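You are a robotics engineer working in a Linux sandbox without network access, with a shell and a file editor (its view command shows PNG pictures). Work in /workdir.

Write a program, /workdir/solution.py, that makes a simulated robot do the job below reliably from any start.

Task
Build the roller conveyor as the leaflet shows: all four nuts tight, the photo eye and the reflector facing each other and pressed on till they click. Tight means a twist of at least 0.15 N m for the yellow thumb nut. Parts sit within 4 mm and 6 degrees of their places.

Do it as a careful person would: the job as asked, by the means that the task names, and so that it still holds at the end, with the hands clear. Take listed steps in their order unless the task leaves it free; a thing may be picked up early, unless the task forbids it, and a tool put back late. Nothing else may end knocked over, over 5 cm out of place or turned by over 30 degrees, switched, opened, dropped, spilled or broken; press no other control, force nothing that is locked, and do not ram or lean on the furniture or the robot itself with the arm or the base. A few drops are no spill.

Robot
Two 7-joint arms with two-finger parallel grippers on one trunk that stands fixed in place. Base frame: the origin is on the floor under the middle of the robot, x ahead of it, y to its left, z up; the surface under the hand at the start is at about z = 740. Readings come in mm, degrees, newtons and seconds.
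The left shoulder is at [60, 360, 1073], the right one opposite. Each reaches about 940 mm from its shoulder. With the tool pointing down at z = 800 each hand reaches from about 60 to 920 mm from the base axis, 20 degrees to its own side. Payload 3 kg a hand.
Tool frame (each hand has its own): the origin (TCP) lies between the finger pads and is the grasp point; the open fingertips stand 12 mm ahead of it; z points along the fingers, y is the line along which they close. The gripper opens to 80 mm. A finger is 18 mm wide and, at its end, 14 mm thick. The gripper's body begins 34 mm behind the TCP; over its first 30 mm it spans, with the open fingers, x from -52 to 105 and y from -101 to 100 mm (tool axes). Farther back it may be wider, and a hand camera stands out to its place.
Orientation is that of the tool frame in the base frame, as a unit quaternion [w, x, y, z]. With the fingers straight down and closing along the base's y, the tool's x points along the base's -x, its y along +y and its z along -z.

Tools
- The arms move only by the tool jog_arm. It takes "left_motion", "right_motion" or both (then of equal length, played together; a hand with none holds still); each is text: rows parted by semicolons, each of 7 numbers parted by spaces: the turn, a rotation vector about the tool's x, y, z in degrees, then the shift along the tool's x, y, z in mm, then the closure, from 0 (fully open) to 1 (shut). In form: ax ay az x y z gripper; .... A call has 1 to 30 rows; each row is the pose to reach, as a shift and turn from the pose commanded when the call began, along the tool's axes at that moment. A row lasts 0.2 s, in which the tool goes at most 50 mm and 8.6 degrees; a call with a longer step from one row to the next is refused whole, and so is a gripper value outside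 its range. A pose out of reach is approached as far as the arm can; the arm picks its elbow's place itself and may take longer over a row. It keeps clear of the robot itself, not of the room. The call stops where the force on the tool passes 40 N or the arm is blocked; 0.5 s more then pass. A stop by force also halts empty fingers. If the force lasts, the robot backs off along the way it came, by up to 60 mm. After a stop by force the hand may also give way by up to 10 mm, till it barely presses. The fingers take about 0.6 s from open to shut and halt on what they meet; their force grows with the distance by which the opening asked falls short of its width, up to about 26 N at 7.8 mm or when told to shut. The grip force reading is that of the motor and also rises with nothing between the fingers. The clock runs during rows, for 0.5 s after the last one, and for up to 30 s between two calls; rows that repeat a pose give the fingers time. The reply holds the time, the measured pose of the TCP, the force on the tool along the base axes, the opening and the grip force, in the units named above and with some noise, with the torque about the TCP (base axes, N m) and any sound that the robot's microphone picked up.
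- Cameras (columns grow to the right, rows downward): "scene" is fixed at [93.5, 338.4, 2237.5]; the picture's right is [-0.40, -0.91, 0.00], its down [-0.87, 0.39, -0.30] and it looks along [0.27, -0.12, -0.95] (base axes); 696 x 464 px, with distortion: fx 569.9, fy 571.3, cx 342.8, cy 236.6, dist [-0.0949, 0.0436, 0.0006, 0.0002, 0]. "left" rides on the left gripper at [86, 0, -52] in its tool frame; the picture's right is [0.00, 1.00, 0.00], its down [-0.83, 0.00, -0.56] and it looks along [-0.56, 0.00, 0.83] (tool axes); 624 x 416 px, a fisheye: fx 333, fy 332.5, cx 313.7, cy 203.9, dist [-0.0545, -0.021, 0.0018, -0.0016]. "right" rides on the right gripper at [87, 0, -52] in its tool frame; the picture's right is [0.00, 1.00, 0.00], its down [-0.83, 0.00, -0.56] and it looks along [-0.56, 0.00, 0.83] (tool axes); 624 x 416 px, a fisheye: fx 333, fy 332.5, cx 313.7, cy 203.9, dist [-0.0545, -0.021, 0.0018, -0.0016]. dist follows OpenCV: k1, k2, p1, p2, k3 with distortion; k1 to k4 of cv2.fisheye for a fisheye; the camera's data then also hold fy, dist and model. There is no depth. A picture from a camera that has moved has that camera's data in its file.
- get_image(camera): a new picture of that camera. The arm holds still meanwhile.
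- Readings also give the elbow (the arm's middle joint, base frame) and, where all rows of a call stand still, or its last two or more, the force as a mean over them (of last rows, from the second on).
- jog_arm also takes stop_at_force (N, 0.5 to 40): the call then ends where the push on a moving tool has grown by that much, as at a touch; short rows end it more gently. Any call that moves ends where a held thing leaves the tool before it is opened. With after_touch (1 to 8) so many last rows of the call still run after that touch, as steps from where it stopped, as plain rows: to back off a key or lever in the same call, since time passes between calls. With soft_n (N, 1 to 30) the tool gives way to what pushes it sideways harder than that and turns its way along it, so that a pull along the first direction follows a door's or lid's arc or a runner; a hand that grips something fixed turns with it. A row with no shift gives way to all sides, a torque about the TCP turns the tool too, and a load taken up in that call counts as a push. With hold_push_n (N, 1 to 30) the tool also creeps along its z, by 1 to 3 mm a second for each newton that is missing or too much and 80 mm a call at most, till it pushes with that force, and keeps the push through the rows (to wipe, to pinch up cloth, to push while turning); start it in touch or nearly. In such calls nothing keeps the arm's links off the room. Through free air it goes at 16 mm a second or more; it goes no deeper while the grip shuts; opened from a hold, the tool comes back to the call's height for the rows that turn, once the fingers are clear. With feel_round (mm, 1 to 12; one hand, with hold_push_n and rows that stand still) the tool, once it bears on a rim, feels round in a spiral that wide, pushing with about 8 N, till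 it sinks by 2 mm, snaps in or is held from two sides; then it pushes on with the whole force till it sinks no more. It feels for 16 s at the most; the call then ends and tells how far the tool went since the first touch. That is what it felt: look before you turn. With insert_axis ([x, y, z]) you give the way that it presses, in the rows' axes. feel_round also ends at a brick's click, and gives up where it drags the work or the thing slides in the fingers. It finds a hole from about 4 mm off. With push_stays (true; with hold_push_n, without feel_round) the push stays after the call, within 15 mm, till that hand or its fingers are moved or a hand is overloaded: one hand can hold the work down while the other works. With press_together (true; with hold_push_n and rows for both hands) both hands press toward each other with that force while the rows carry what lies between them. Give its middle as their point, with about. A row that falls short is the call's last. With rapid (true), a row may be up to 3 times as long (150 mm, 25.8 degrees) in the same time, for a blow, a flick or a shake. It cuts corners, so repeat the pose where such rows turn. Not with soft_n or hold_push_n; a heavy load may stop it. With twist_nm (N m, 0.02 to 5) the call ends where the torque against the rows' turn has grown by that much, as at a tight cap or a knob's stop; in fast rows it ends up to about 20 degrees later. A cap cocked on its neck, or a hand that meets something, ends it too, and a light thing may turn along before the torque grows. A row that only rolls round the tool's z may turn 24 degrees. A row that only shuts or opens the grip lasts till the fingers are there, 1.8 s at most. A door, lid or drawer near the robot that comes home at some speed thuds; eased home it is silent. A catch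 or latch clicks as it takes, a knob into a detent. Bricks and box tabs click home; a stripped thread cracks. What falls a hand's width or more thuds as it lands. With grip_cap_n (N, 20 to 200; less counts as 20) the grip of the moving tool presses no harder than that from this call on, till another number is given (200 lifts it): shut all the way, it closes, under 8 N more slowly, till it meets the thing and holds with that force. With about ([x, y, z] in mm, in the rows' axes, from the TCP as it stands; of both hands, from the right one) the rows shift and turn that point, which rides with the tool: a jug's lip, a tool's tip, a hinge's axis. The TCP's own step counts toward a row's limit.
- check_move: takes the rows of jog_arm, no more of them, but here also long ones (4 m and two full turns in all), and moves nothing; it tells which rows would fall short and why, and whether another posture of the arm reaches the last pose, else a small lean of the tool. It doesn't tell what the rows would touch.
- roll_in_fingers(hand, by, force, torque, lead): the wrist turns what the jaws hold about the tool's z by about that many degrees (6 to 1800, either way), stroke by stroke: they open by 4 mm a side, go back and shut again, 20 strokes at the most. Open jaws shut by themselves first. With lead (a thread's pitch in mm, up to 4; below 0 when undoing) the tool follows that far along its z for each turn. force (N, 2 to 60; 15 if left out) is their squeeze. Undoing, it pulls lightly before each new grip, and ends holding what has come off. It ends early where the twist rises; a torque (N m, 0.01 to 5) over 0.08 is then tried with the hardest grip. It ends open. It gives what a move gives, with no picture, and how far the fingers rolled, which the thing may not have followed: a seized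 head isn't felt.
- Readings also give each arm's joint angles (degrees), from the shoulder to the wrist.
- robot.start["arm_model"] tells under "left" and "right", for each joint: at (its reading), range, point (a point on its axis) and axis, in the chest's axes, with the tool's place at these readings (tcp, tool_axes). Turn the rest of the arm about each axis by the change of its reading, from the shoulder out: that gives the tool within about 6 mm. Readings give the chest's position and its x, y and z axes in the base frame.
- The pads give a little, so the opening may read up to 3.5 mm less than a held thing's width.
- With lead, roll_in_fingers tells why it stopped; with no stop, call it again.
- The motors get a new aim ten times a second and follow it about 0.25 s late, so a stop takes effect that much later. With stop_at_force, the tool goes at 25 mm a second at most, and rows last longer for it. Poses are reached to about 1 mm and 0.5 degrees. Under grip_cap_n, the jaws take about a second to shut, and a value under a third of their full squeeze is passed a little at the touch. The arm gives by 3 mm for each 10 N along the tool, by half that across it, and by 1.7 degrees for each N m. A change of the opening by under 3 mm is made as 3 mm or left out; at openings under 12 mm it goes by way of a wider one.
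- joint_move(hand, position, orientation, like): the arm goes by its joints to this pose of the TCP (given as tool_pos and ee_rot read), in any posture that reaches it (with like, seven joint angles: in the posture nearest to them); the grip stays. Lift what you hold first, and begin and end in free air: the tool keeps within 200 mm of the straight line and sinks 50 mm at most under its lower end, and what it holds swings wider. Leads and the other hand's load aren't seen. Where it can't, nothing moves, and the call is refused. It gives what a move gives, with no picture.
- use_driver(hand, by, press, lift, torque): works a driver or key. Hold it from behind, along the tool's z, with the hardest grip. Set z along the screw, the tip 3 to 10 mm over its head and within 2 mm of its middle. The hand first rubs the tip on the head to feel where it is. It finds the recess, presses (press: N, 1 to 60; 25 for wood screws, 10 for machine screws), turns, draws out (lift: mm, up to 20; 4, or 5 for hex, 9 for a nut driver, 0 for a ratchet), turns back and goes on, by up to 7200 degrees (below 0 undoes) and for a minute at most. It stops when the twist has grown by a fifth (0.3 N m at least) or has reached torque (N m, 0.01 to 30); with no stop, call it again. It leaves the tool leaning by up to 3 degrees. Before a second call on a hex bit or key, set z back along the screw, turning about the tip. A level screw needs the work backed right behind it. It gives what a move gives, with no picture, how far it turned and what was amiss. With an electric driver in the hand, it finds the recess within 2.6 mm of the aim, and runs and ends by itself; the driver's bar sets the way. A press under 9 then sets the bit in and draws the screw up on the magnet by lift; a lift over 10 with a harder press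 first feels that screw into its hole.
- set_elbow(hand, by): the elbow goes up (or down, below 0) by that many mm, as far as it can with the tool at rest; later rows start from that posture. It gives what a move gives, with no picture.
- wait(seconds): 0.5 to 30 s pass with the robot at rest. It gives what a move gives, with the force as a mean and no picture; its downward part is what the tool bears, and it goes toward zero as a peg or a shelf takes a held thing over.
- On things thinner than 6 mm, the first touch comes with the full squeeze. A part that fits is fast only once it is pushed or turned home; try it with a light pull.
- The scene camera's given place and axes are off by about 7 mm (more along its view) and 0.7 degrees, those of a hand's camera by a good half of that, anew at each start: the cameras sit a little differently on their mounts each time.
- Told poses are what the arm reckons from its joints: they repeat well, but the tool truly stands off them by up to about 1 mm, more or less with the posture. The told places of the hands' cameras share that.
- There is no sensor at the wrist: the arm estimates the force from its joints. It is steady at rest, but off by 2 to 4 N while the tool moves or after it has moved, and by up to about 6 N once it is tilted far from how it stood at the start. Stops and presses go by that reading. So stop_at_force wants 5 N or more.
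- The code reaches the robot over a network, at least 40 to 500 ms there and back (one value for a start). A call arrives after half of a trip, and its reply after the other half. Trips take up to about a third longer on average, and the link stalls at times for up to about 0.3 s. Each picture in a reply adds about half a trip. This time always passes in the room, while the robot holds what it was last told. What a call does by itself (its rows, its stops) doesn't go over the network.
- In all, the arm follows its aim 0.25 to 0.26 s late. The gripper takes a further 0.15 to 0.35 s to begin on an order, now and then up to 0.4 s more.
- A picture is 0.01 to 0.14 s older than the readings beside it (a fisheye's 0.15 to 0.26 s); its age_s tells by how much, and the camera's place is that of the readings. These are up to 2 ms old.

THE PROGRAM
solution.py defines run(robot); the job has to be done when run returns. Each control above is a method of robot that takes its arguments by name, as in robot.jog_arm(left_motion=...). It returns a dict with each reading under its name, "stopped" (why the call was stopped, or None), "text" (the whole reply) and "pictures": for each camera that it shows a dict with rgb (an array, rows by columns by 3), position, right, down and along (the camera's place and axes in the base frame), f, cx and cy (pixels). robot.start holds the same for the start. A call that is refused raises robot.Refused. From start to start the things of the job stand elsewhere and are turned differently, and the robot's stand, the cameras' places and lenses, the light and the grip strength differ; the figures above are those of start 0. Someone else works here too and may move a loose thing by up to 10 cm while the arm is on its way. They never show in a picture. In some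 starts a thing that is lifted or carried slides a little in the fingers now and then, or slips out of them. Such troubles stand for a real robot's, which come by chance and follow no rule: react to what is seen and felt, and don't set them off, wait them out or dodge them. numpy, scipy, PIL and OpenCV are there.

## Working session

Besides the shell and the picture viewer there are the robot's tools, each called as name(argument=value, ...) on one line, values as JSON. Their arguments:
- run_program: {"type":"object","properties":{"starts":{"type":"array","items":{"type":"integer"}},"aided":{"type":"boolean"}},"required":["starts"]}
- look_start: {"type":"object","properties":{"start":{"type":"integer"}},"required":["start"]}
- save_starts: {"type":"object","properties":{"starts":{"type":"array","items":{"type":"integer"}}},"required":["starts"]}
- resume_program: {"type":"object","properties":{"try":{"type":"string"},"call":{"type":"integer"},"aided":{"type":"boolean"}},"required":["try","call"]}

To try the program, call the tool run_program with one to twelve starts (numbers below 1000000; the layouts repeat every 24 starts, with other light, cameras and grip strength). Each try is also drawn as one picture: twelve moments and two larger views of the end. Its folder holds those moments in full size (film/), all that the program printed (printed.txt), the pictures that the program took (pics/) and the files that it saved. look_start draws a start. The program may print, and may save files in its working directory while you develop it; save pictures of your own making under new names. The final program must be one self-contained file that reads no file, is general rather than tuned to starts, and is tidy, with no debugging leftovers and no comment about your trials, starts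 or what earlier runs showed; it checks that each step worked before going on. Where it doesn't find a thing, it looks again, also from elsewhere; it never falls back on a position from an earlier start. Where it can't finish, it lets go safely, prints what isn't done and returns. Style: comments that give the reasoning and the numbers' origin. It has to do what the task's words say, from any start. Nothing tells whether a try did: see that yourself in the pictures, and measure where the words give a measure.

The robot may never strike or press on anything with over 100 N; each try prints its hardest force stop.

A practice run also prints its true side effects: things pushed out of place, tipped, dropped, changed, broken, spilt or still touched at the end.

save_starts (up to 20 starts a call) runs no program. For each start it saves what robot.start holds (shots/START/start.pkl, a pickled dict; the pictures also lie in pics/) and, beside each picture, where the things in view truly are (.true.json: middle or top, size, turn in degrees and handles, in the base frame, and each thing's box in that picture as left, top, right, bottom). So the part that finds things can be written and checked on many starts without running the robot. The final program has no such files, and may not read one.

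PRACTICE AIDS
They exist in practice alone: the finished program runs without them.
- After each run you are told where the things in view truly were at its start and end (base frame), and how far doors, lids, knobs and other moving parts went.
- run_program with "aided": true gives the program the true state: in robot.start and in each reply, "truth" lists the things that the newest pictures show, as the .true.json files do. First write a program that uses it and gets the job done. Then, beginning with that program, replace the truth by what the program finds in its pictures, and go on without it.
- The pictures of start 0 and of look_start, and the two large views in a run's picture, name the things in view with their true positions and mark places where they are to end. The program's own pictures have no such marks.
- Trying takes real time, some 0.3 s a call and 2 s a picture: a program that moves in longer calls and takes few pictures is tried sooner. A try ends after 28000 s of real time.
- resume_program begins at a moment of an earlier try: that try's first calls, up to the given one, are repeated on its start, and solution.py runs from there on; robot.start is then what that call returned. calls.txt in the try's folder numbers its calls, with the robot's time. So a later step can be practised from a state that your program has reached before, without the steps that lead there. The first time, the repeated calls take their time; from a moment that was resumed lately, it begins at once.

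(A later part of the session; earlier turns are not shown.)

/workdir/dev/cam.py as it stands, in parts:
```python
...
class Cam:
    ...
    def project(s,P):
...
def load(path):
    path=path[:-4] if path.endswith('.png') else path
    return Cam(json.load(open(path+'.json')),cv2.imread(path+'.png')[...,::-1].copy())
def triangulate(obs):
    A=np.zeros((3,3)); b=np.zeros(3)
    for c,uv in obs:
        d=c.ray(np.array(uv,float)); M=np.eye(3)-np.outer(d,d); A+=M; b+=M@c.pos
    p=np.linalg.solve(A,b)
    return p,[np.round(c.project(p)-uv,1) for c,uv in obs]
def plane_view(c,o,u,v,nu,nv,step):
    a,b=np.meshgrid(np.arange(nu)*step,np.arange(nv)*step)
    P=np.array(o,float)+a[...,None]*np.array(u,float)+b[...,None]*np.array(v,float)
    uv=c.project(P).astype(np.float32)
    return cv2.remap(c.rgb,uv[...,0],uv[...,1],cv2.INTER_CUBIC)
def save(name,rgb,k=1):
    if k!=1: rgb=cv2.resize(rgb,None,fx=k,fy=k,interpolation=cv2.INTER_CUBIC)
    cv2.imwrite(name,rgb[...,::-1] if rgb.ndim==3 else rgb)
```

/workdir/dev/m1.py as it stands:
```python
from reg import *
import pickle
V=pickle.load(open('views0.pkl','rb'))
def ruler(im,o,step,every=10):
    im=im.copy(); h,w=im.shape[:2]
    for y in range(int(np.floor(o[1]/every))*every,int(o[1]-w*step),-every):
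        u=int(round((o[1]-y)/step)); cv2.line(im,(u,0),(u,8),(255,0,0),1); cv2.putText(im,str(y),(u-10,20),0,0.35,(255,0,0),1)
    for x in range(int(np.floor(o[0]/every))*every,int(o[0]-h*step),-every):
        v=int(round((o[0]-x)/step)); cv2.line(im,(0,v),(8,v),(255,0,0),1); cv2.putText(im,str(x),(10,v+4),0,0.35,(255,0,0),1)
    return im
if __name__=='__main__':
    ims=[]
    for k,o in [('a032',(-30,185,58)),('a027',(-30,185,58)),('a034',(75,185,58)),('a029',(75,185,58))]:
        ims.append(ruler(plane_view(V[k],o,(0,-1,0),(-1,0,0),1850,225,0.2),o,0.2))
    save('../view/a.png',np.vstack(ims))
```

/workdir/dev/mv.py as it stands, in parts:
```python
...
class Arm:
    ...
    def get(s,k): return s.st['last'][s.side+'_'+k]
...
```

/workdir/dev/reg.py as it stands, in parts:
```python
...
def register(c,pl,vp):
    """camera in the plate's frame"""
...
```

View /workdir/view/a.png

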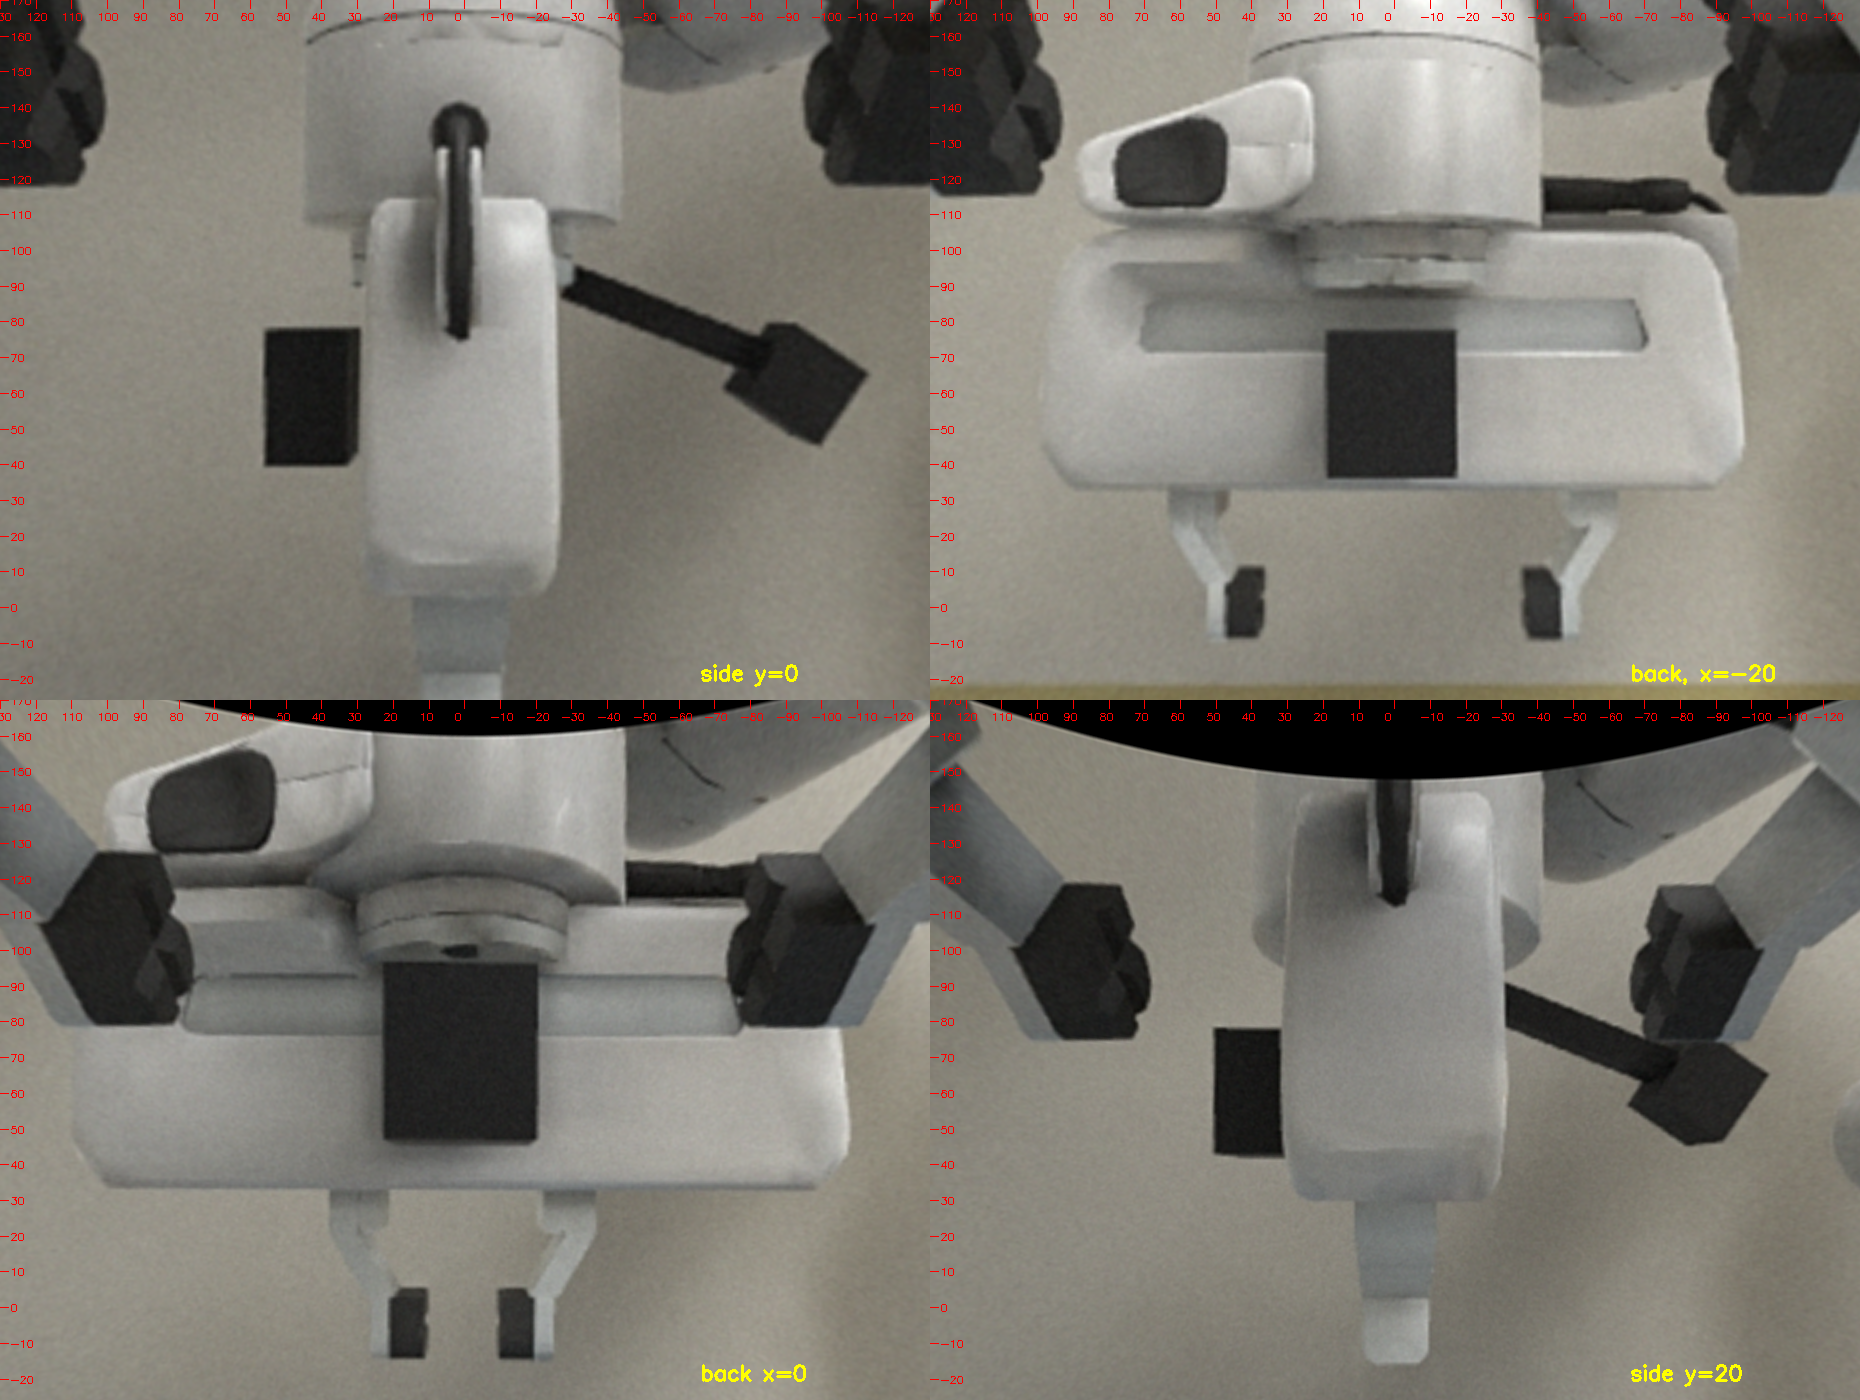

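View /workdir/view/b.png

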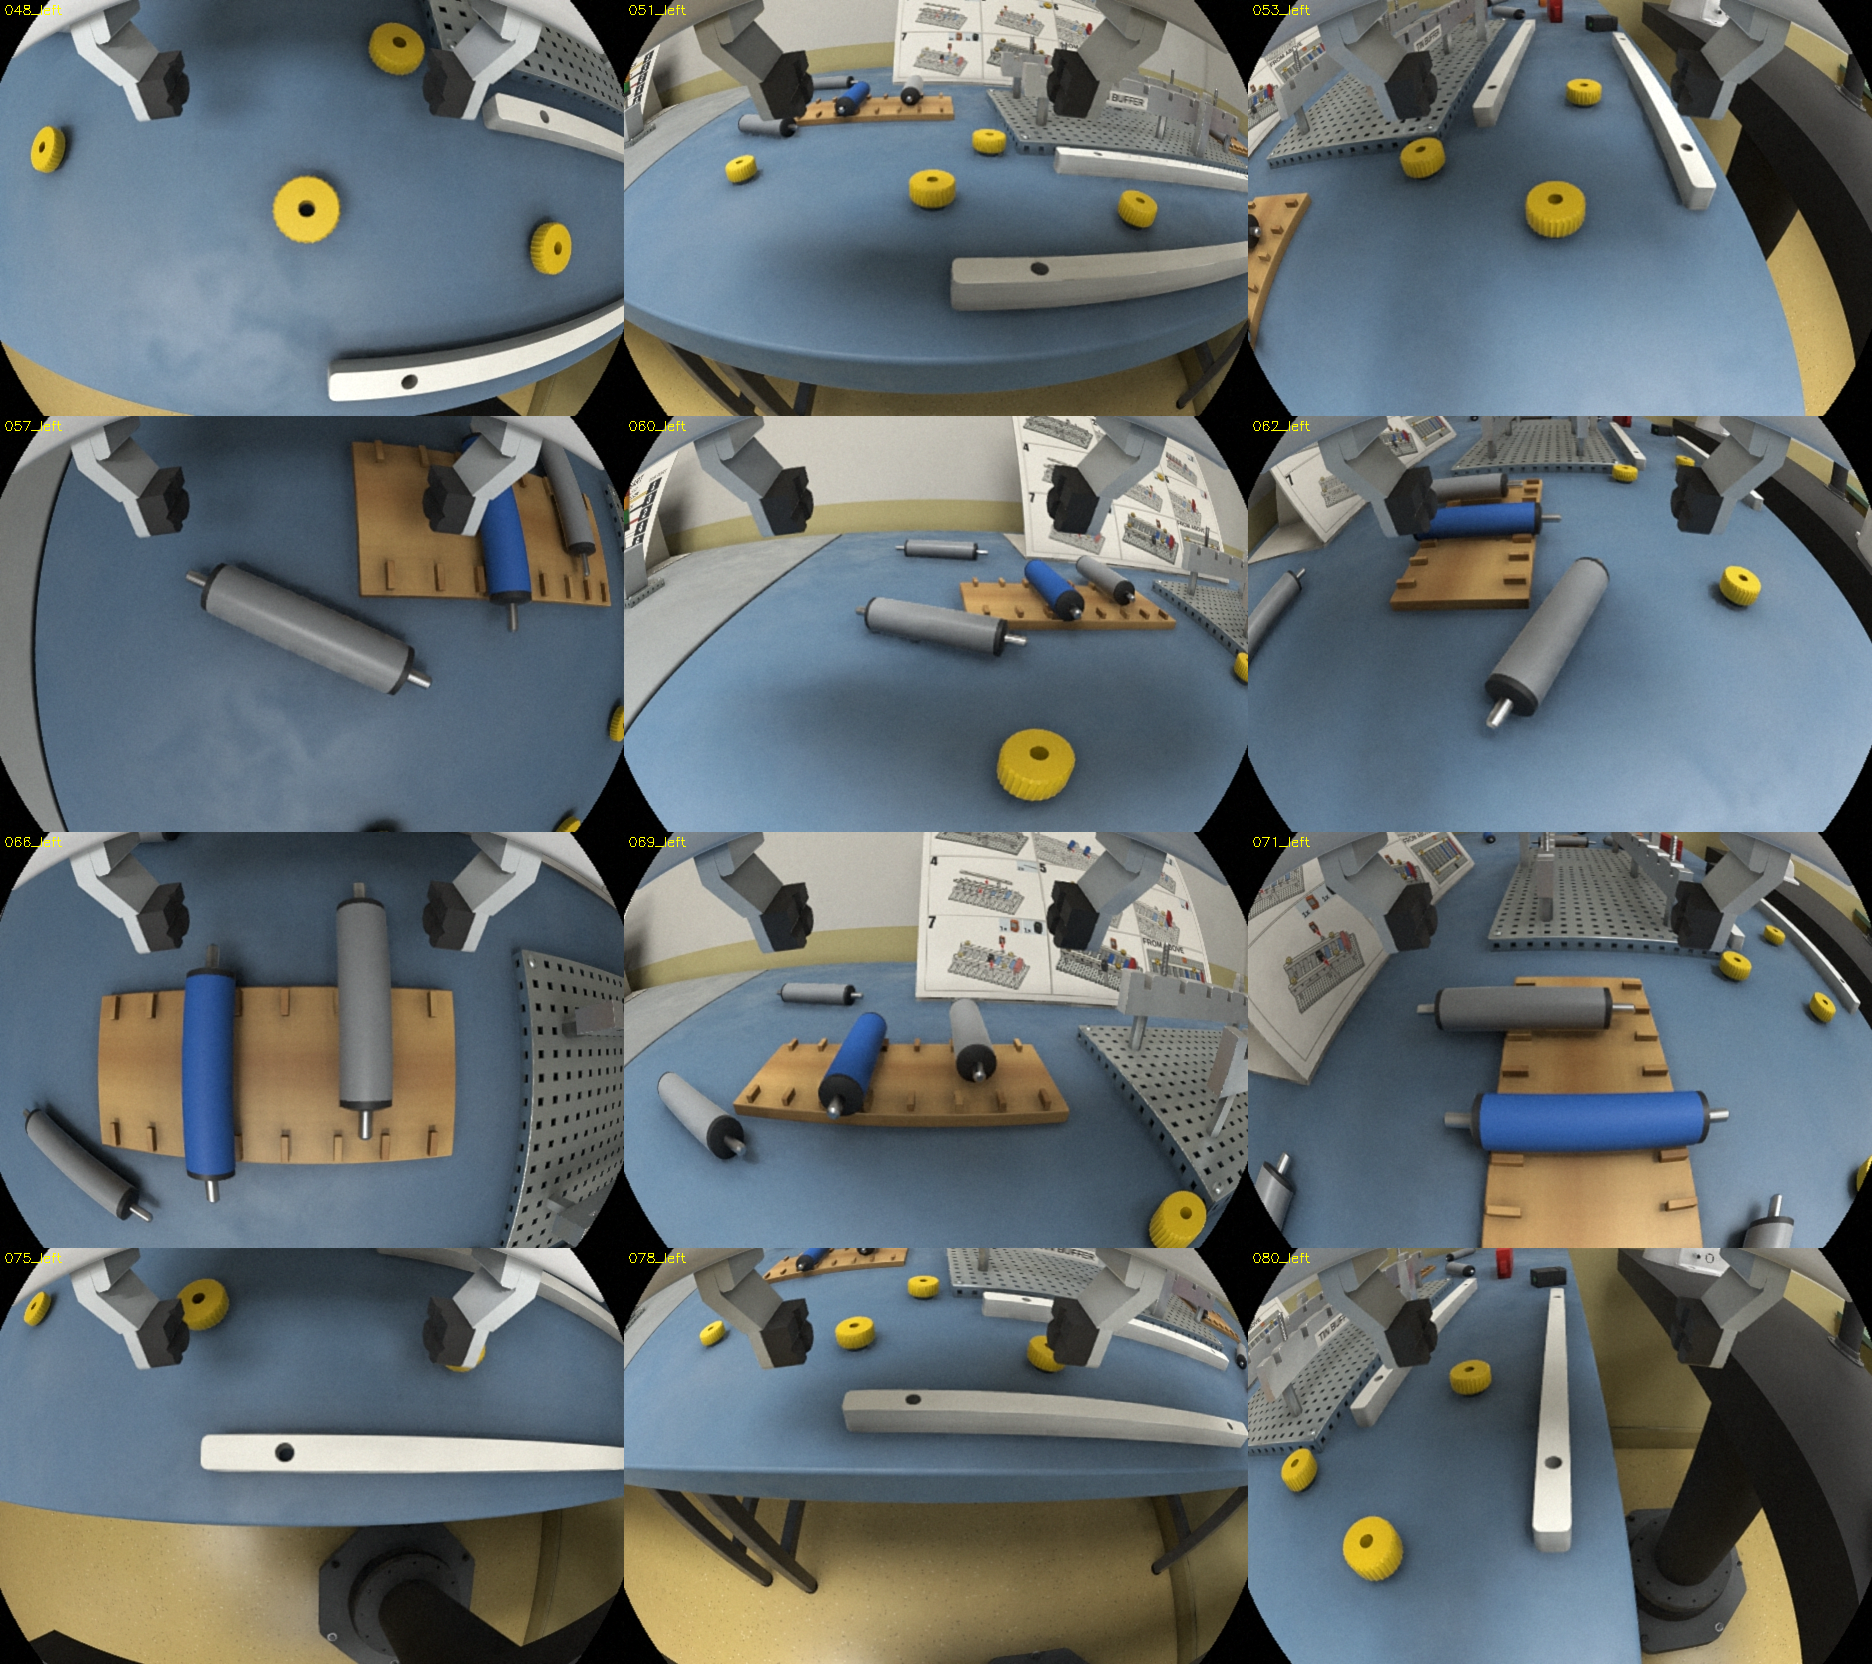

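```bash
cd /workdir/dev; cat > m4.py <<'EOF'
from m1 import *
D='/workdir/runs/006_start0/pics/'
pl=np.array([565.25,55.26,751.3,0.1]); W={}
for n in '035 037 040 042 044'.split():
    W[n],*r=register(load(D+n+'_left'),pl,[-1.2,0.9,1.67,-0.5,-0.05,0.0]); print(n,r,W[n].pos)
pickle.dump(W,open('views1.pkl','wb'))
ims=[]
for n,c in W.items():
    u,v=c.project([-82,-40,62]).round().astype(int)
    im=c.rgb[v-60:v+60,u-60:u+60]; im=cv2.resize(im,None,fx=5,fy=5,interpolation=cv2.INTER_LANCZOS4)
    def seg(a,b,col):
        p=(c.project(np.array([a,b],float))-[u-60,v-60]+0.5)*5-0.5
        cv2.line(im,tuple((p[0]*16).astype(int)),tuple((p[1]*16).astype(int)),col,1,cv2.LINE_AA,4)
    def rect(x,y,hx,hy,z,col):
        q=[(x-hx,y-hy,z),(x+hx,y-hy,z),(x+hx,y+hy,z),(x-hx,y+hy,z)]
        for i in range(4): seg(q[i],q[(i+1)%4],col)
    import sys
    X=float(sys.argv[1]); z1=float(sys.argv[2]); z2=float(sys.argv[3]); h1=float(sys.argv[4]); h2=float(sys.argv[5])
    rect(X,-40,h1,h1,z1,(255,0,0)); rect(X,-40,h2,h2,z2,(0,255,0))
    ims.append(im[::-1,::-1])
ims.append(np.zeros_like(ims[0]))
save('../view/a.png',np.vstack([np.hstack(ims[i:i+3]) for i in (0,3)]))
EOF
python3 m4.py -82 62 71 7 4
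```

```text
035 [array([-1.38890146,  1.93293287,  1.95391442, -0.68153475, -0.02051229,
       -0.06412271]), np.int64(226), np.float64(0.20690367325310624)] [-103.77193581  -42.97578135  190.03319518]
037 [array([-1.49760542,  0.64814   ,  2.11494107, -0.47884647, -0.09249026,
       -0.00489895]), np.int64(204), np.float64(0.15924843617999107)] [-188.07997142  -41.02617595  151.64367459]
040 [array([-1.54711358,  0.42032394,  2.10279469, -0.35474562, -0.07707268,
       -0.08431216]), np.int64(195), np.float64(0.15959422811917298)] [-156.42873831   86.18068808  146.51412344]
042 [array([-0.98768668,  1.19327158,  2.0009747 , -0.49967645,  0.05388141,
        0.0045439 ]), np.int64(190), np.float64(0.2027168907573935)] [-82.29238504  27.3433131  178.07741183]
044 [array([-1.54682428,  1.11348472,  1.45831888, -0.44990182,  0.02967979,
       -0.09503289]), np.int64(128), np.float64(0.17611851906533293)] [-13.67763413  29.66398358 160.55968129]
```

View /workdir/view/a.png

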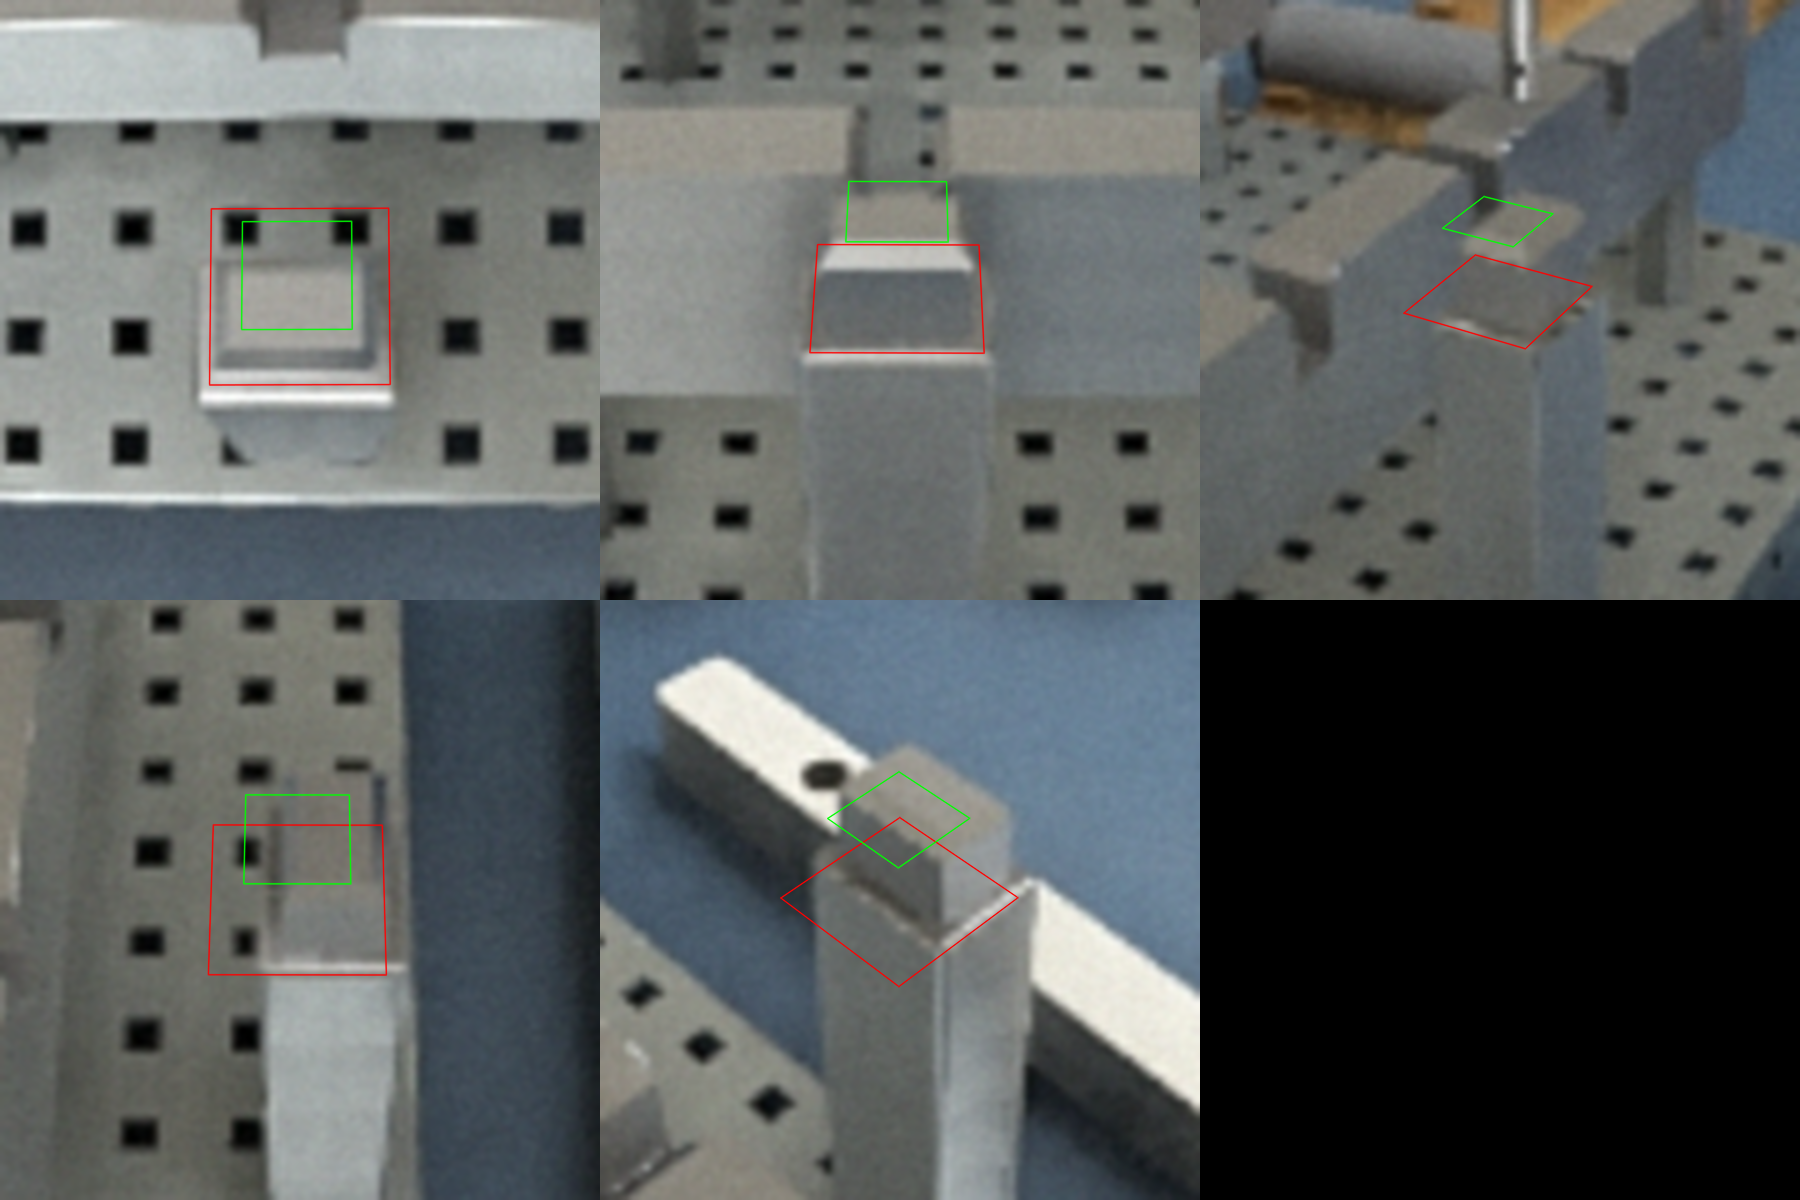

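```bash
cd /workdir/dev; cat > m5.py <<'EOF'
from m1 import *
W=pickle.load(open('views1.pkl','rb'))
def px(n,a,b):
    c=W[n]; u,v=c.project([-82,-40,62]).round().astype(int)
    return (c,np.array([u-60+(599-a+0.5)/5-0.5,v-60+(599-b+0.5)/5-0.5]))
for name,o in dict(tfl=[('035',230,268),('037',242,196),('044',342,243)],tfr=[('035',362,268),('037',356,196),('044',245,180)],
  tnl=[('035',230,348),('037',236,243),('044',405,210)],tnr=[('035',362,348),('037',360,243),('044',306,147)],
  cnl=[('035',200,403),('037',204,361),('044',436,279)],cnr=[('035',394,403),('037',392,361)],cfl=[('035',202,265),('044',340,345)],cfr=[('035',391,265),('044',216,255)],
  chl=[('035',220,368),('037',221,268)],chr=[('035',374,368),('037',373,268)]).items():
    p,r=triangulate([px(*x) for x in o]); print(name,p.round(2),r)
D='/workdir/runs/006_start0/pics/'
cp=np.array([-1.2,1.2,1.8,-0.55,-0.0,0.0])
ims=[]
def v(n,o,u,w,size=(620,420),step=0.1,lab=''):
    c=adj(load(D+n+'_left'),cp); im=plane_view(c,o,u,w,*size,step)
    im=ruler(im,(0,0),step,5); cv2.putText(im,n+lab,(500,400),0,0.7,(255,255,0),2); ims.append(im)
v('048',(415,330,756),(0,-1,0),(-1,0,0))
v('051',(394,330,770),(0,-1,0),(0,0,-1))
v('075',(340,300,756),(0,-1,0),(-1,0,0))
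def rv(a,b):
    d=np.array([np.cos(np.radians(65)),np.sin(np.radians(65)),0]); n=np.array([d[1],-d[0],0])
    v('057',np.array([541,483,751])+d*a+n*21,-d,-n)
rv(62,0); rv(0,0)
v('066',(645,440,748),(0,-1,0),(-1,0,0),step=0.3)
save('../view/a.png',np.vstack([np.hstack(ims[i:i+3]) for i in (0,3)]))
EOF
python3 m5.py
```

```text
tfl [-81.65 -35.26  71.93] [array([-0.1,  0. ]), array([ 0.9, -0.5]), array([0.8, 0.5])]
tfr [-81.49 -44.92  72.15] [array([-0.4,  0.7]), array([-0.5,  0.1]), array([-1.1, -0.3])]
tnl [-87.73 -34.92  71.86] [array([ 0.9, -0.7]), array([ 1.1, -0.7]), array([2.1, 0.8])]
tnr [-87.62 -44.8   72.16] [array([-0.2, -0.1]), array([0.3, 0.1]), array([ 0.1, -0. ])]
cnl [-90.78 -32.58  62.94] [array([-0.5, -0.6]), array([0.3, 0.5]), array([ 0. , -0.4])]
cnr [-90.54 -47.45  62.5 ] [array([-0.4, -0. ]), array([0.4, 0. ])]
cfl [-79.68 -32.66  63.44] [array([-0.5,  0.4]), array([-0.6, -0.1])]
cfr [-79.73 -47.3   63.45] [array([-0.4,  0.4]), array([-0.5, -0.1])]
chl [-88.79 -34.33  70.56] [array([ 0.3, -0. ]), array([-0.3, -0. ])]
chr [-88.83 -45.76  70.64] [array([-0.4, -0. ]), array([0.4, 0. ])]
```

View /workdir/view/a.png

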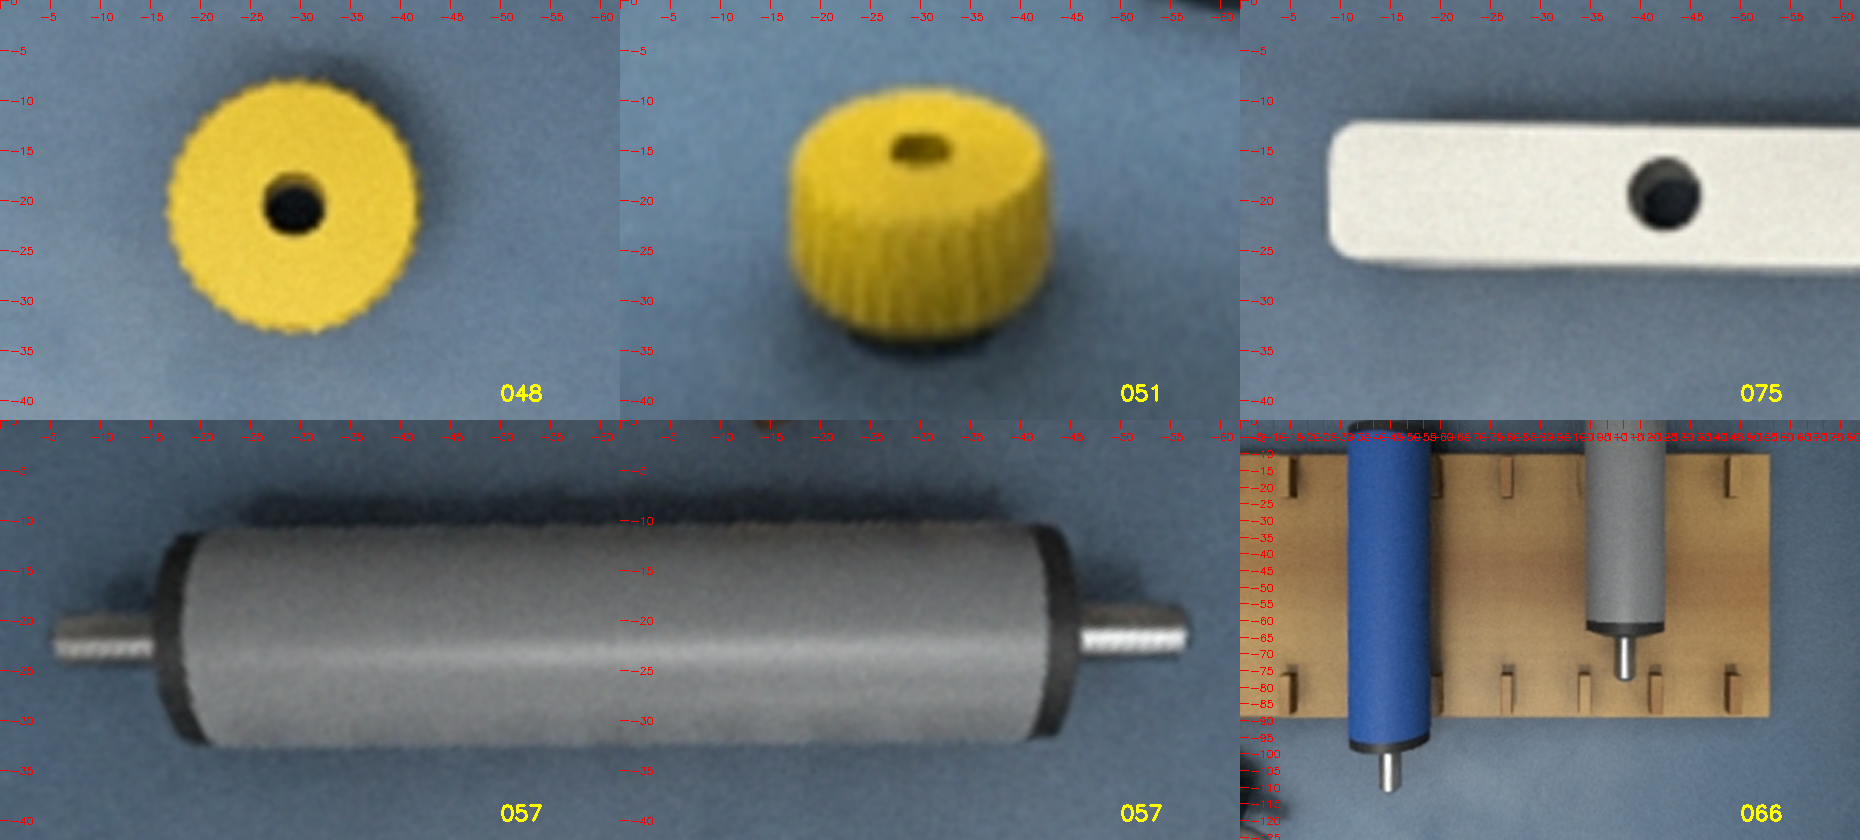

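```bash
mkdir -p /workdir/src; cd /workdir/src; cat > 10_geometry.py <<'EOF'
import numpy as np
import cv2
from scipy import ndimage
from scipy.optimize import least_squares
from scipy.spatial.transform import Rotation

X, Y, Z = np.eye(3)


def rot(axis, degrees):
    return Rotation.from_rotvec(np.asarray(axis, float) * np.radians(degrees)).as_matrix()


def turn_vector(R):
    return np.degrees(Rotation.from_matrix(R).as_rotvec())


def pose(p=(0, 0, 0), R=None):
    T = np.eye(4)
    T[:3, 3] = p
    if R is not None:
        T[:3, :3] = R
    return T


def nudge(v):
    """The pose of a shift v[:3] (mm) with a rotation vector v[3:] (degrees)."""
    return pose(v[:3], rot(v[3:6], 1))


def inv(T):
    return pose(-T[:3, :3].T @ T[:3, 3], T[:3, :3].T)


def apply(T, points):
    return np.asarray(points, float) @ T[:3, :3].T + T[:3, 3]


def shifted(T, d):
    return pose(T[:3, 3] + d, T[:3, :3])


def heading(v):
    return np.degrees(np.arctan2(v[1], v[0]))


def wrap(degrees, period=360):
    return (degrees + period / 2) % period - period / 2


def norm(v):
    return np.linalg.norm(v, axis=-1)


def hand_down(yaw=0.0, pitch=0.0):
    """Fingers down with the camera looking toward `yaw`; `pitch` swings the fingers that way too."""
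    return rot(Z, yaw) @ rot(Y, -pitch) @ np.diag([-1.0, 1.0, -1.0])
EOF
cat > 30_kin.py <<'EOF'
class Kinematics:
    """The arm's chain as robot.start describes it, for choosing postures and foreseeing reach."""

    def __init__(self, model, chest):
        self.at = np.array(model["at"], float)
        self.low, self.high = np.array(model["range"], float).T
        self.axis = np.array(model["axis"], float) @ chest[:3, :3].T
        self.axis /= norm(self.axis)[:, None]
        self.point = apply(chest, model["point"])
        u, _, vt = np.linalg.svd(np.array(model["tool_axes"], float).T)
        self.tool = chest @ pose(model["tcp"], u @ vt)
        self.shoulder = self.point[0]
        self.sense = np.sign(self.axis[0, 2])       # the left arm counts its turns mirrored
        self.cross = np.array([np.cross(np.eye(3), a) for a in self.axis])

    def forward(self, q):
        """For postures (n, 7): the tool's place and axes, and each joint's point and axis."""
        angle = np.radians(q - self.at)
        R, t = np.tile(np.eye(3), (len(q), 1, 1)), np.zeros((len(q), 3))
        points, axes = [], []
        for j, K in enumerate(self.cross):
            points.append(R @ self.point[j] + t)
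            axes.append(R @ self.axis[j])
            a = angle[:, j, None, None]
            R = R @ (np.eye(3) + np.sin(a) * K + (1 - np.cos(a)) * (K @ K))
            t = points[-1] - R @ self.point[j]
        return R @ self.tool[:3, 3] + t, R @ self.tool[:3, :3], np.stack(points, 1), np.stack(axes, 1)

    def solve(self, T, seed=None):
        """Postures for the poses T (n, 4, 4) with the elbow upright, and whether each is reached."""
        p, R = T[:, :3, 3], T[:, :3, :3]
        if seed is None:
            out = p - self.shoulder
            azimuth = np.degrees(np.arctan2(out[:, 1], out[:, 0]))
            yaw = np.degrees(np.arctan2(-R[:, 0, 1], R[:, 1, 1]))
            middle = (self.low[6] + self.high[6]) / 2
            q = np.tile([0.0, 20, 0, 120, 0, 45, 0], (len(T), 1))
            q[:, 0] = self.sense * azimuth
            q[:, 6] = middle + wrap(self.sense * (azimuth - yaw) - middle)
        else:
            q = np.tile(np.asarray(seed, float), (len(T), 1))
        low, high = self.low + 4, self.high - 4
        high[3] -= 4                                # a folded forearm would meet the upper arm
        low[3] += 22                                # a straight elbow leaves no reach to correct with
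        for step in range(40):
            tp, tR, points, axes = self.forward(q)
            error = np.hstack([(p - tp) / 300, Rotation.from_matrix(R @ tR.transpose(0, 2, 1)).as_rotvec()])
            J = np.concatenate([np.cross(axes, tp[:, None] - points) / 300, axes], 2).transpose(0, 2, 1)
            # The spare freedom keeps joint 3 near zero, which holds the elbow over the arm, off the walls.
            weight = np.array([0, 0, 0.06, 0, 0.015, 0, 0]) * (1 if step < 30 else 0.05)
            H = J.transpose(0, 2, 1) @ J + np.diag(weight ** 2 + 1e-3)
            g = np.einsum("nij,ni->nj", J, error) - weight ** 2 * np.radians(q)
            pinned = ((q <= low) & (g < 0)) | ((q >= high) & (g > 0))
            H += pinned[:, :, None] * np.eye(7) * 1e3
            dq = np.degrees(np.linalg.solve(H, g[..., None])[..., 0])
            q = np.clip(q + dq * np.minimum(1, 20 / np.maximum(np.abs(dq).max(1, keepdims=True), 1e-9)), low, high)
        return q, norm(error) < 0.004
EOF
cd ..; cat > dev/tk.py <<'EOF'
import pickle,re,time
exec(open('/workdir/src/10_geometry.py').read()); exec(open('/workdir/src/30_kin.py').read())
np.set_printoptions(suppress=True,precision=1,linewidth=150)
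st=pickle.load(open('/workdir/shots/0/start.pkl','rb'))
chest=pose(st['chest position'],np.array(st['chest axes']).T)
K={s:Kinematics(st['arm_model'][s],chest) for s in ('left','right')}
for l in open('/workdir/runs/005_start0/printed.txt').readlines()[:20:2]:
    m=re.match(r'(left|right).*\[(.*)\] \[(.*)\]$',l.strip())
    q=np.array([eval(m[3])]); print(m[2],K[m[1]].forward(q)[0])
for s in K:
    T=np.array([pose(p,hand_down(y,pi)) for p,y,pi in [((450,300,1000),0,0),((329,-81,834),0,11),((329,-81,834),120,11),((750,0,800),0,0),((800,-40,860),0,0),((850,-40,860),0,20),((400,-360,760),0,45),((400,-360,760),0,-45),((400,-360,760),90,45),((500,-200,760),90,-55),((280,-200,755),0,0),((264,360,755),0,0)]])
    t=time.time(); q,ok=K[s].solve(T); print(time.time()-t)
    for a,b,c,e in zip(T,q,ok,K[s].forward(q)[2]): print(a[:3,3],b,c,e[3])
EOF
python3 dev/tk.py
```

```text
516.  58. 919. [[516.3  58.  919.1]]
582. 103. 919. [[582.  103.2 918.7]]
592.  57. 924. [[591.1  57.  923.1]]
565. 228. 921. [[565.2 229.3 921.5]]
541.  14. 919. [[540.4  13.8 918.5]]
527.  89. 919. [[527.6  88.5 918.8]]
565.  84. 924. [[565.8  83.6 924.7]]
349. -81. 834. [[348.8 -81.1 834. ]]
 318. -100.  833. [[ 318.2 -100.9  832.9]]
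343. -98. 834. [[343.2 -98.5 834.4]]
0.01408076286315918
[ 450.  300. 1000.] [  8.7 -21.1   0.  152.2  -0.   48.8   8.7] True [  23.7  365.6 1397.6]
[329. -81. 834.] [ 59.6  18.3  -1.2 136.6 -25.5  21.3  82. ] True [ 151.3  207.9 1347.3]
[329. -81. 834.] [  58.7   22.1   -0.   125.7   -0.4   43.2 -181. ] True [ 161.5  193.2 1334.9]
[750.   0. 800.] [27.5 63.9 -0.  57.7 -0.  58.4 27.5] True [ 343.7  212.  1137.9]
[800. -40. 860.] [28.3 71.8  0.1 32.  -0.1 74.5 28.4] False [ 346.7  205.1 1093.4]
[850. -40. 860.] [30.1 74.9 -4.8 32.  -6.  55.7 32.1] False [ 346.   202.4 1075.8]
[ 400. -360.  760.] [ 73.4  69.   -3.6  60.8 -55.5  49.9 109.8] True [ 157.8   50.5 1109.5]
[ 400. -360.  760.] [43.7 84.2 35.9 32.   0.3 87.1 57.2] False [ 258.6  103.2 1038.3]
[ 400. -360.  760.] [  72.    82.   -13.6   32.    -3.7  101.5 -201.8] False [ 178.6   57.8 1037.6]
[ 500. -200.  760.] [  -5.9   87.2   54.2   96.8  -66.2   -1.  -205. ] True [ 383.  326. 1040.]
[ 280. -200.  755.] [ 68.5  39.3  -0.  113.3  -0.   27.3  68.5] True [ 156.6  114.2 1265.2]
[264. 360. 755.] [  28.3   18.1   -7.6  164.   128.6    3.  -107.6] True [ 219.9  286.4 1348.2]
0.01282501220703125
[ 450.  300. 1000.] [59.4 46.7  0.  58.8  0.  74.6 59.4] True [ 205.7 -113.3 1229.8]
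[329. -81. 834.] [ 41.8   4.4  -0.7 159.6 -43.4  10.4  83.5] True [ 140.1 -289.7 1381.8]
[329. -81. 834.] [  47.4    4.3    0.4  157.8   36.3   17.8 -106.8] True [ 131.3 -281.6 1382. ]
[750.   0. 800.] [27.6 63.9  0.  57.7  0.  58.4 27.5] True [ 343.7 -212.  1138. ]
[800. -40. 860.] [23.4 72.5  0.  32.8  0.  74.6 23.4] True [ 359.3 -230.6 1089.2]
[850. -40. 860.] [23.5 66.6 -0.7 49.5 -9.9 45.9 29.1] True [ 356.3 -232.2 1123. ]
[ 400. -360.  760.] [ -4.9  17.8   6.2 166.    5.  -29.   -4.3] False [ 234.7 -366.  1348.9]
[ 400. -360.  760.] [  0.   29.3   0.  132.6   0.   63.1  -0. ] True [ 286.7 -360.  1308.1]
[ 400. -360.  760.] [ -16.1   22.1    1.2  149.4   67.1   47.3 -168.6] True [ 248.  -412.5 1334.9]
[ 500. -200.  760.] [ 36.2  39.7  -1.6 116.4 -44.8  69.8 -21.3] True [ 275.5 -205.2 1263.4]
[ 280. -200.  755.] [ 18.   18.7  -0.7 161.3 -92.8  -0.2 110.1] True [ 230.9 -305.6 1346. ]
[264. 360. 755.] [74.2 61.3  0.  69.8  0.  48.9 74.2] True [ 146.3  -55.2 1152.4]
```

```bash
cd /workdir/src; cat > 20_camera.py <<'EOF'
class View:
    """A picture with its lens; T carries the camera's axes (right, down, along) into the base frame."""

    def __init__(self, picture):
        self.rgb = np.ascontiguousarray(picture["rgb"][..., :3])
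        u, _, vt = np.linalg.svd(np.array([picture[k] for k in ("right", "down", "along")], float).T)
        self.told = pose(picture["position"], u @ vt)
        self.T = self.told.copy()
        self.focal = np.array([picture["f"], picture.get("fy", picture["f"])], float)
        self.centre = np.array([picture["cx"], picture["cy"]], float)
        self.dist = np.array(picture["dist"], float)
        self.size = np.array(self.rgb.shape[1::-1])
        self.tool = None        # the hand's pose and opening, which tell what the hand hides
        self.opening = 80.0

    @property
    def eye(self):
        return self.T[:3, 3]

    def bend(self, angle):
        k, a2 = self.dist, angle * angle
        return 1 + a2 * (k[0] + a2 * (k[1] + a2 * (k[2] + a2 * k[3])))

    def project(self, points, T=None):
        T = self.T if T is None else T
        q = (np.asarray(points, float) - T[:3, 3]) @ T[:3, :3]
        r = np.maximum(np.hypot(q[..., 0], q[..., 1]), 1e-9)
        angle = np.arctan2(r, q[..., 2])
        inside = np.minimum(angle, 1.2)             # the lens polynomial folds back farther out
        scale = (inside * self.bend(inside) + angle - inside) / r
        return q[..., :2] * scale[..., None] * self.focal + self.centre

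    def rays(self, uv):
        d = (np.asarray(uv, float) - self.centre) / self.focal
        r = np.maximum(norm(d), 1e-9)
        angle = r
        for _ in range(12):
            angle = r / self.bend(np.minimum(angle, 1.2))
        q = np.concatenate([d * (np.sin(angle) / r)[..., None], np.cos(angle)[..., None]], -1)
        return q @ self.T[:3, :3].T

    def on_level(self, uv, z):
        d = self.rays(uv)
        return self.eye + d * ((z - self.eye[2]) / np.minimum(d[..., 2], -1e-6))[..., None]

    def inside(self, uv, margin=3):
        """Within the picture and within the lens's bright circle, which ends at about 0.98 rad."""
        return ((uv >= margin) & (uv <= self.size - 1 - margin)).all(-1) & (norm((uv - self.centre) / self.focal) < 0.93)

    def sample(self, image, uv, smooth=cv2.INTER_LINEAR):
        flat = uv.astype(np.float32).reshape(-1, uv.shape[-2], 2)
        out = cv2.remap(image, flat[..., 0], flat[..., 1], smooth, borderMode=cv2.BORDER_CONSTANT)
        return out.reshape(uv.shape[:-1] + image.shape[2:])


def sheet(T, xs, ys):
    """The points (x, y, 0) of the frame T as a raster: rows go with x, columns with y."""
    return T[:3, 3] + np.asarray(xs)[:, None, None] * T[:3, 0] + np.asarray(ys)[None, :, None] * T[:3, 1]
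EOF
cat > /workdir/dev/survey_prog.py <<'EOF'
import pickle
for f in ('10_geometry','20_camera','30_kin'): exec(open(f'/workdir/src/{f}.py').read())
CAM=np.array([86,0,-52.])
def quat(R): x,y,z,w=Rotation.from_matrix(R).as_quat(); return [w,x,y,z]
def run(robot):
    st=robot.start
    chest=pose(st['chest position'],np.array(st['chest axes']).T)
    K={s:Kinematics(st['arm_model'][s],chest) for s in ('left','right')}
    log=[]
    def go(s,T):
        q,ok=K[s].solve(T[None])
        o=robot.joint_move(hand=s,position=T[:3,3].tolist(),orientation=quat(T[:3,:3]),like=q[0].tolist())
        print(s,ok,q.round(),o[s+'_joint angles'],o['stopped'],o['t'])
    def shot(s,c,yaw,pitch,n=1):
        R=hand_down(yaw,pitch); go(s,pose(np.array(c)-R@CAM,R))
        for i in range(n):
            o=robot.get_image(camera=s); log.append((s,o))
    go('right',pose((400,-350,1100),hand_down(0,-10)))
    shot('left',(330,370,1160),0,-20,2)
    shot('left',(570,370,1160),0,-20)
    shot('left',(570,30,1160),0,-18)
    go('left',pose((400,380,1100),hand_down(0,-10)))
    shot('right',(330,-330,1160),0,-20)
    shot('right',(570,-330,1160),0,-20)
    shot('right',(350,0,1160),0,-20)
    pickle.dump(log,open('survey.pkl','wb'))
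EOF
cp /workdir/dev/survey_prog.py /workdir/solution.py
```

```text
(no output)
```

run_program(starts=[0])

```text
start 0: the program ran to its end; ended at 22 s after 15 calls; force stops 0; side effects: none; picture: runs/007_start0/film.png
truly, at the start (base frame, mm): grey roller middle [755.0, 474.0, 751.0], turned 166.0 degrees; grey roller middle [534.0, -408.0, 751.0], turned 159.0 degrees; grey roller middle [626.0, 326.0, 759.0], turned -90.0 degrees; grey roller middle [541.0, 483.0, 751.0], turned -25.0 degrees; grey roller middle [597.0, -150.0, 759.0], turned -88.0 degrees; blue roller middle [595.0, 391.0, 759.0], turned -90.0 degrees; grey roller middle [480.0, -199.0, 751.0], turned -143.0 degrees; blue roller middle [761.0, -308.0, 751.0], turned 16.0 degrees; white guide rail middle [319.0, 144.0, 748.0], turned -91.0 degrees; white guide rail middle [437.0, 62.0, 748.0], turned -92.0 degrees; red end stop middle [397.0, -172.0, 764.0], turned -176.0 degrees; yellow thumb nut middle [471.0, 257.0, 748.0], turned 10.0 degrees; yellow thumb nut middle [394.0, 300.0, 748.0], turned -38.0 degrees; yellow thumb nut middle [431.0, 448.0, 748.0], turned 47.0 degrees; yellow thumb nut middle [373.0, 177.0, 748.0], turned -38.0 degrees; black photo eye middle [329.0, -81.0, 752.0], turned 20.0 degrees
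truly, at the end (base frame, mm): grey roller middle [755.0, 474.0, 751.0], turned 166.0 degrees; grey roller middle [534.0, -408.0, 751.0], turned 159.0 degrees; grey roller middle [626.0, 326.0, 759.0], turned -90.0 degrees; grey roller middle [541.0, 483.0, 751.0], turned -25.0 degrees; grey roller middle [597.0, -150.0, 759.0], turned -88.0 degrees; blue roller middle [595.0, 391.0, 759.0], turned -90.0 degrees; grey roller middle [480.0, -199.0, 751.0], turned -143.0 degrees; blue roller middle [761.0, -308.0, 751.0], turned 16.0 degrees; white guide rail middle [319.0, 144.0, 748.0], turned -91.0 degrees; white guide rail middle [437.0, 62.0, 748.0], turned -92.0 degrees; red end stop middle [397.0, -172.0, 764.0], turned -176.0 degrees; yellow thumb nut middle [471.0, 257.0, 748.0], turned 10.0 degrees; yellow thumb nut middle [394.0, 300.0, 748.0], turned -38.0 degrees; yellow thumb nut middle [431.0, 448.0, 748.0], turned 47.0 degrees; yellow thumb nut middle [373.0, 177.0, 748.0], turned -38.0 degrees; black photo eye middle [329.0, -81.0, 752.0], turned 20.0 degrees
right [ True] [[  2. -32.  -0. 144.   0.  78.   1.]] [1.6, -31.8, -0.1, 143.6, 0.3, 78.3, 1.5] None 2.6
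left [ True] [[ -1. -25.   0. 140.  -0.  85.  -1.]] [-1.3, -25.4, -0.1, 140.4, -0.6, 85.1, -1.4] None 4.2
left [ True] [[-1. 17. -0. 92. -0. 91. -1.]] [-1.0, 17.2, 0.1, 91.5, -0.4, 91.6, -1.0] None 7.3
left [ True] [[27. 33.  0. 67.  8. 96. 27.]] [26.1, 33.3, 1.4, 67.0, 7.6, 95.7, 27.2] None 10.2
left [ True] [[ -3. -32.   0. 144.  -1.  78.  -3.]] [-2.8, -31.7, -0.2, 143.6, -0.7, 78.3, -2.7] None 14.4
right [ True] [[  4. -25.  -0. 140.   1.  85.   4.]] [2.8, -25.4, 1.3, 140.5, 2.0, 84.8, 3.3] None 16.4
right [ True] [[ 3. 17.  0. 92.  1. 91.  3.]] [2.0, 16.9, 0.7, 91.7, 0.9, 91.2, 2.5] None 19.0
right [ True] [[ 41.   1.   0. 114.  13.  81.  37.]] [35.8, 0.9, 5.1, 114.1, 12.7, 80.4, 37.0] None 21.4
```

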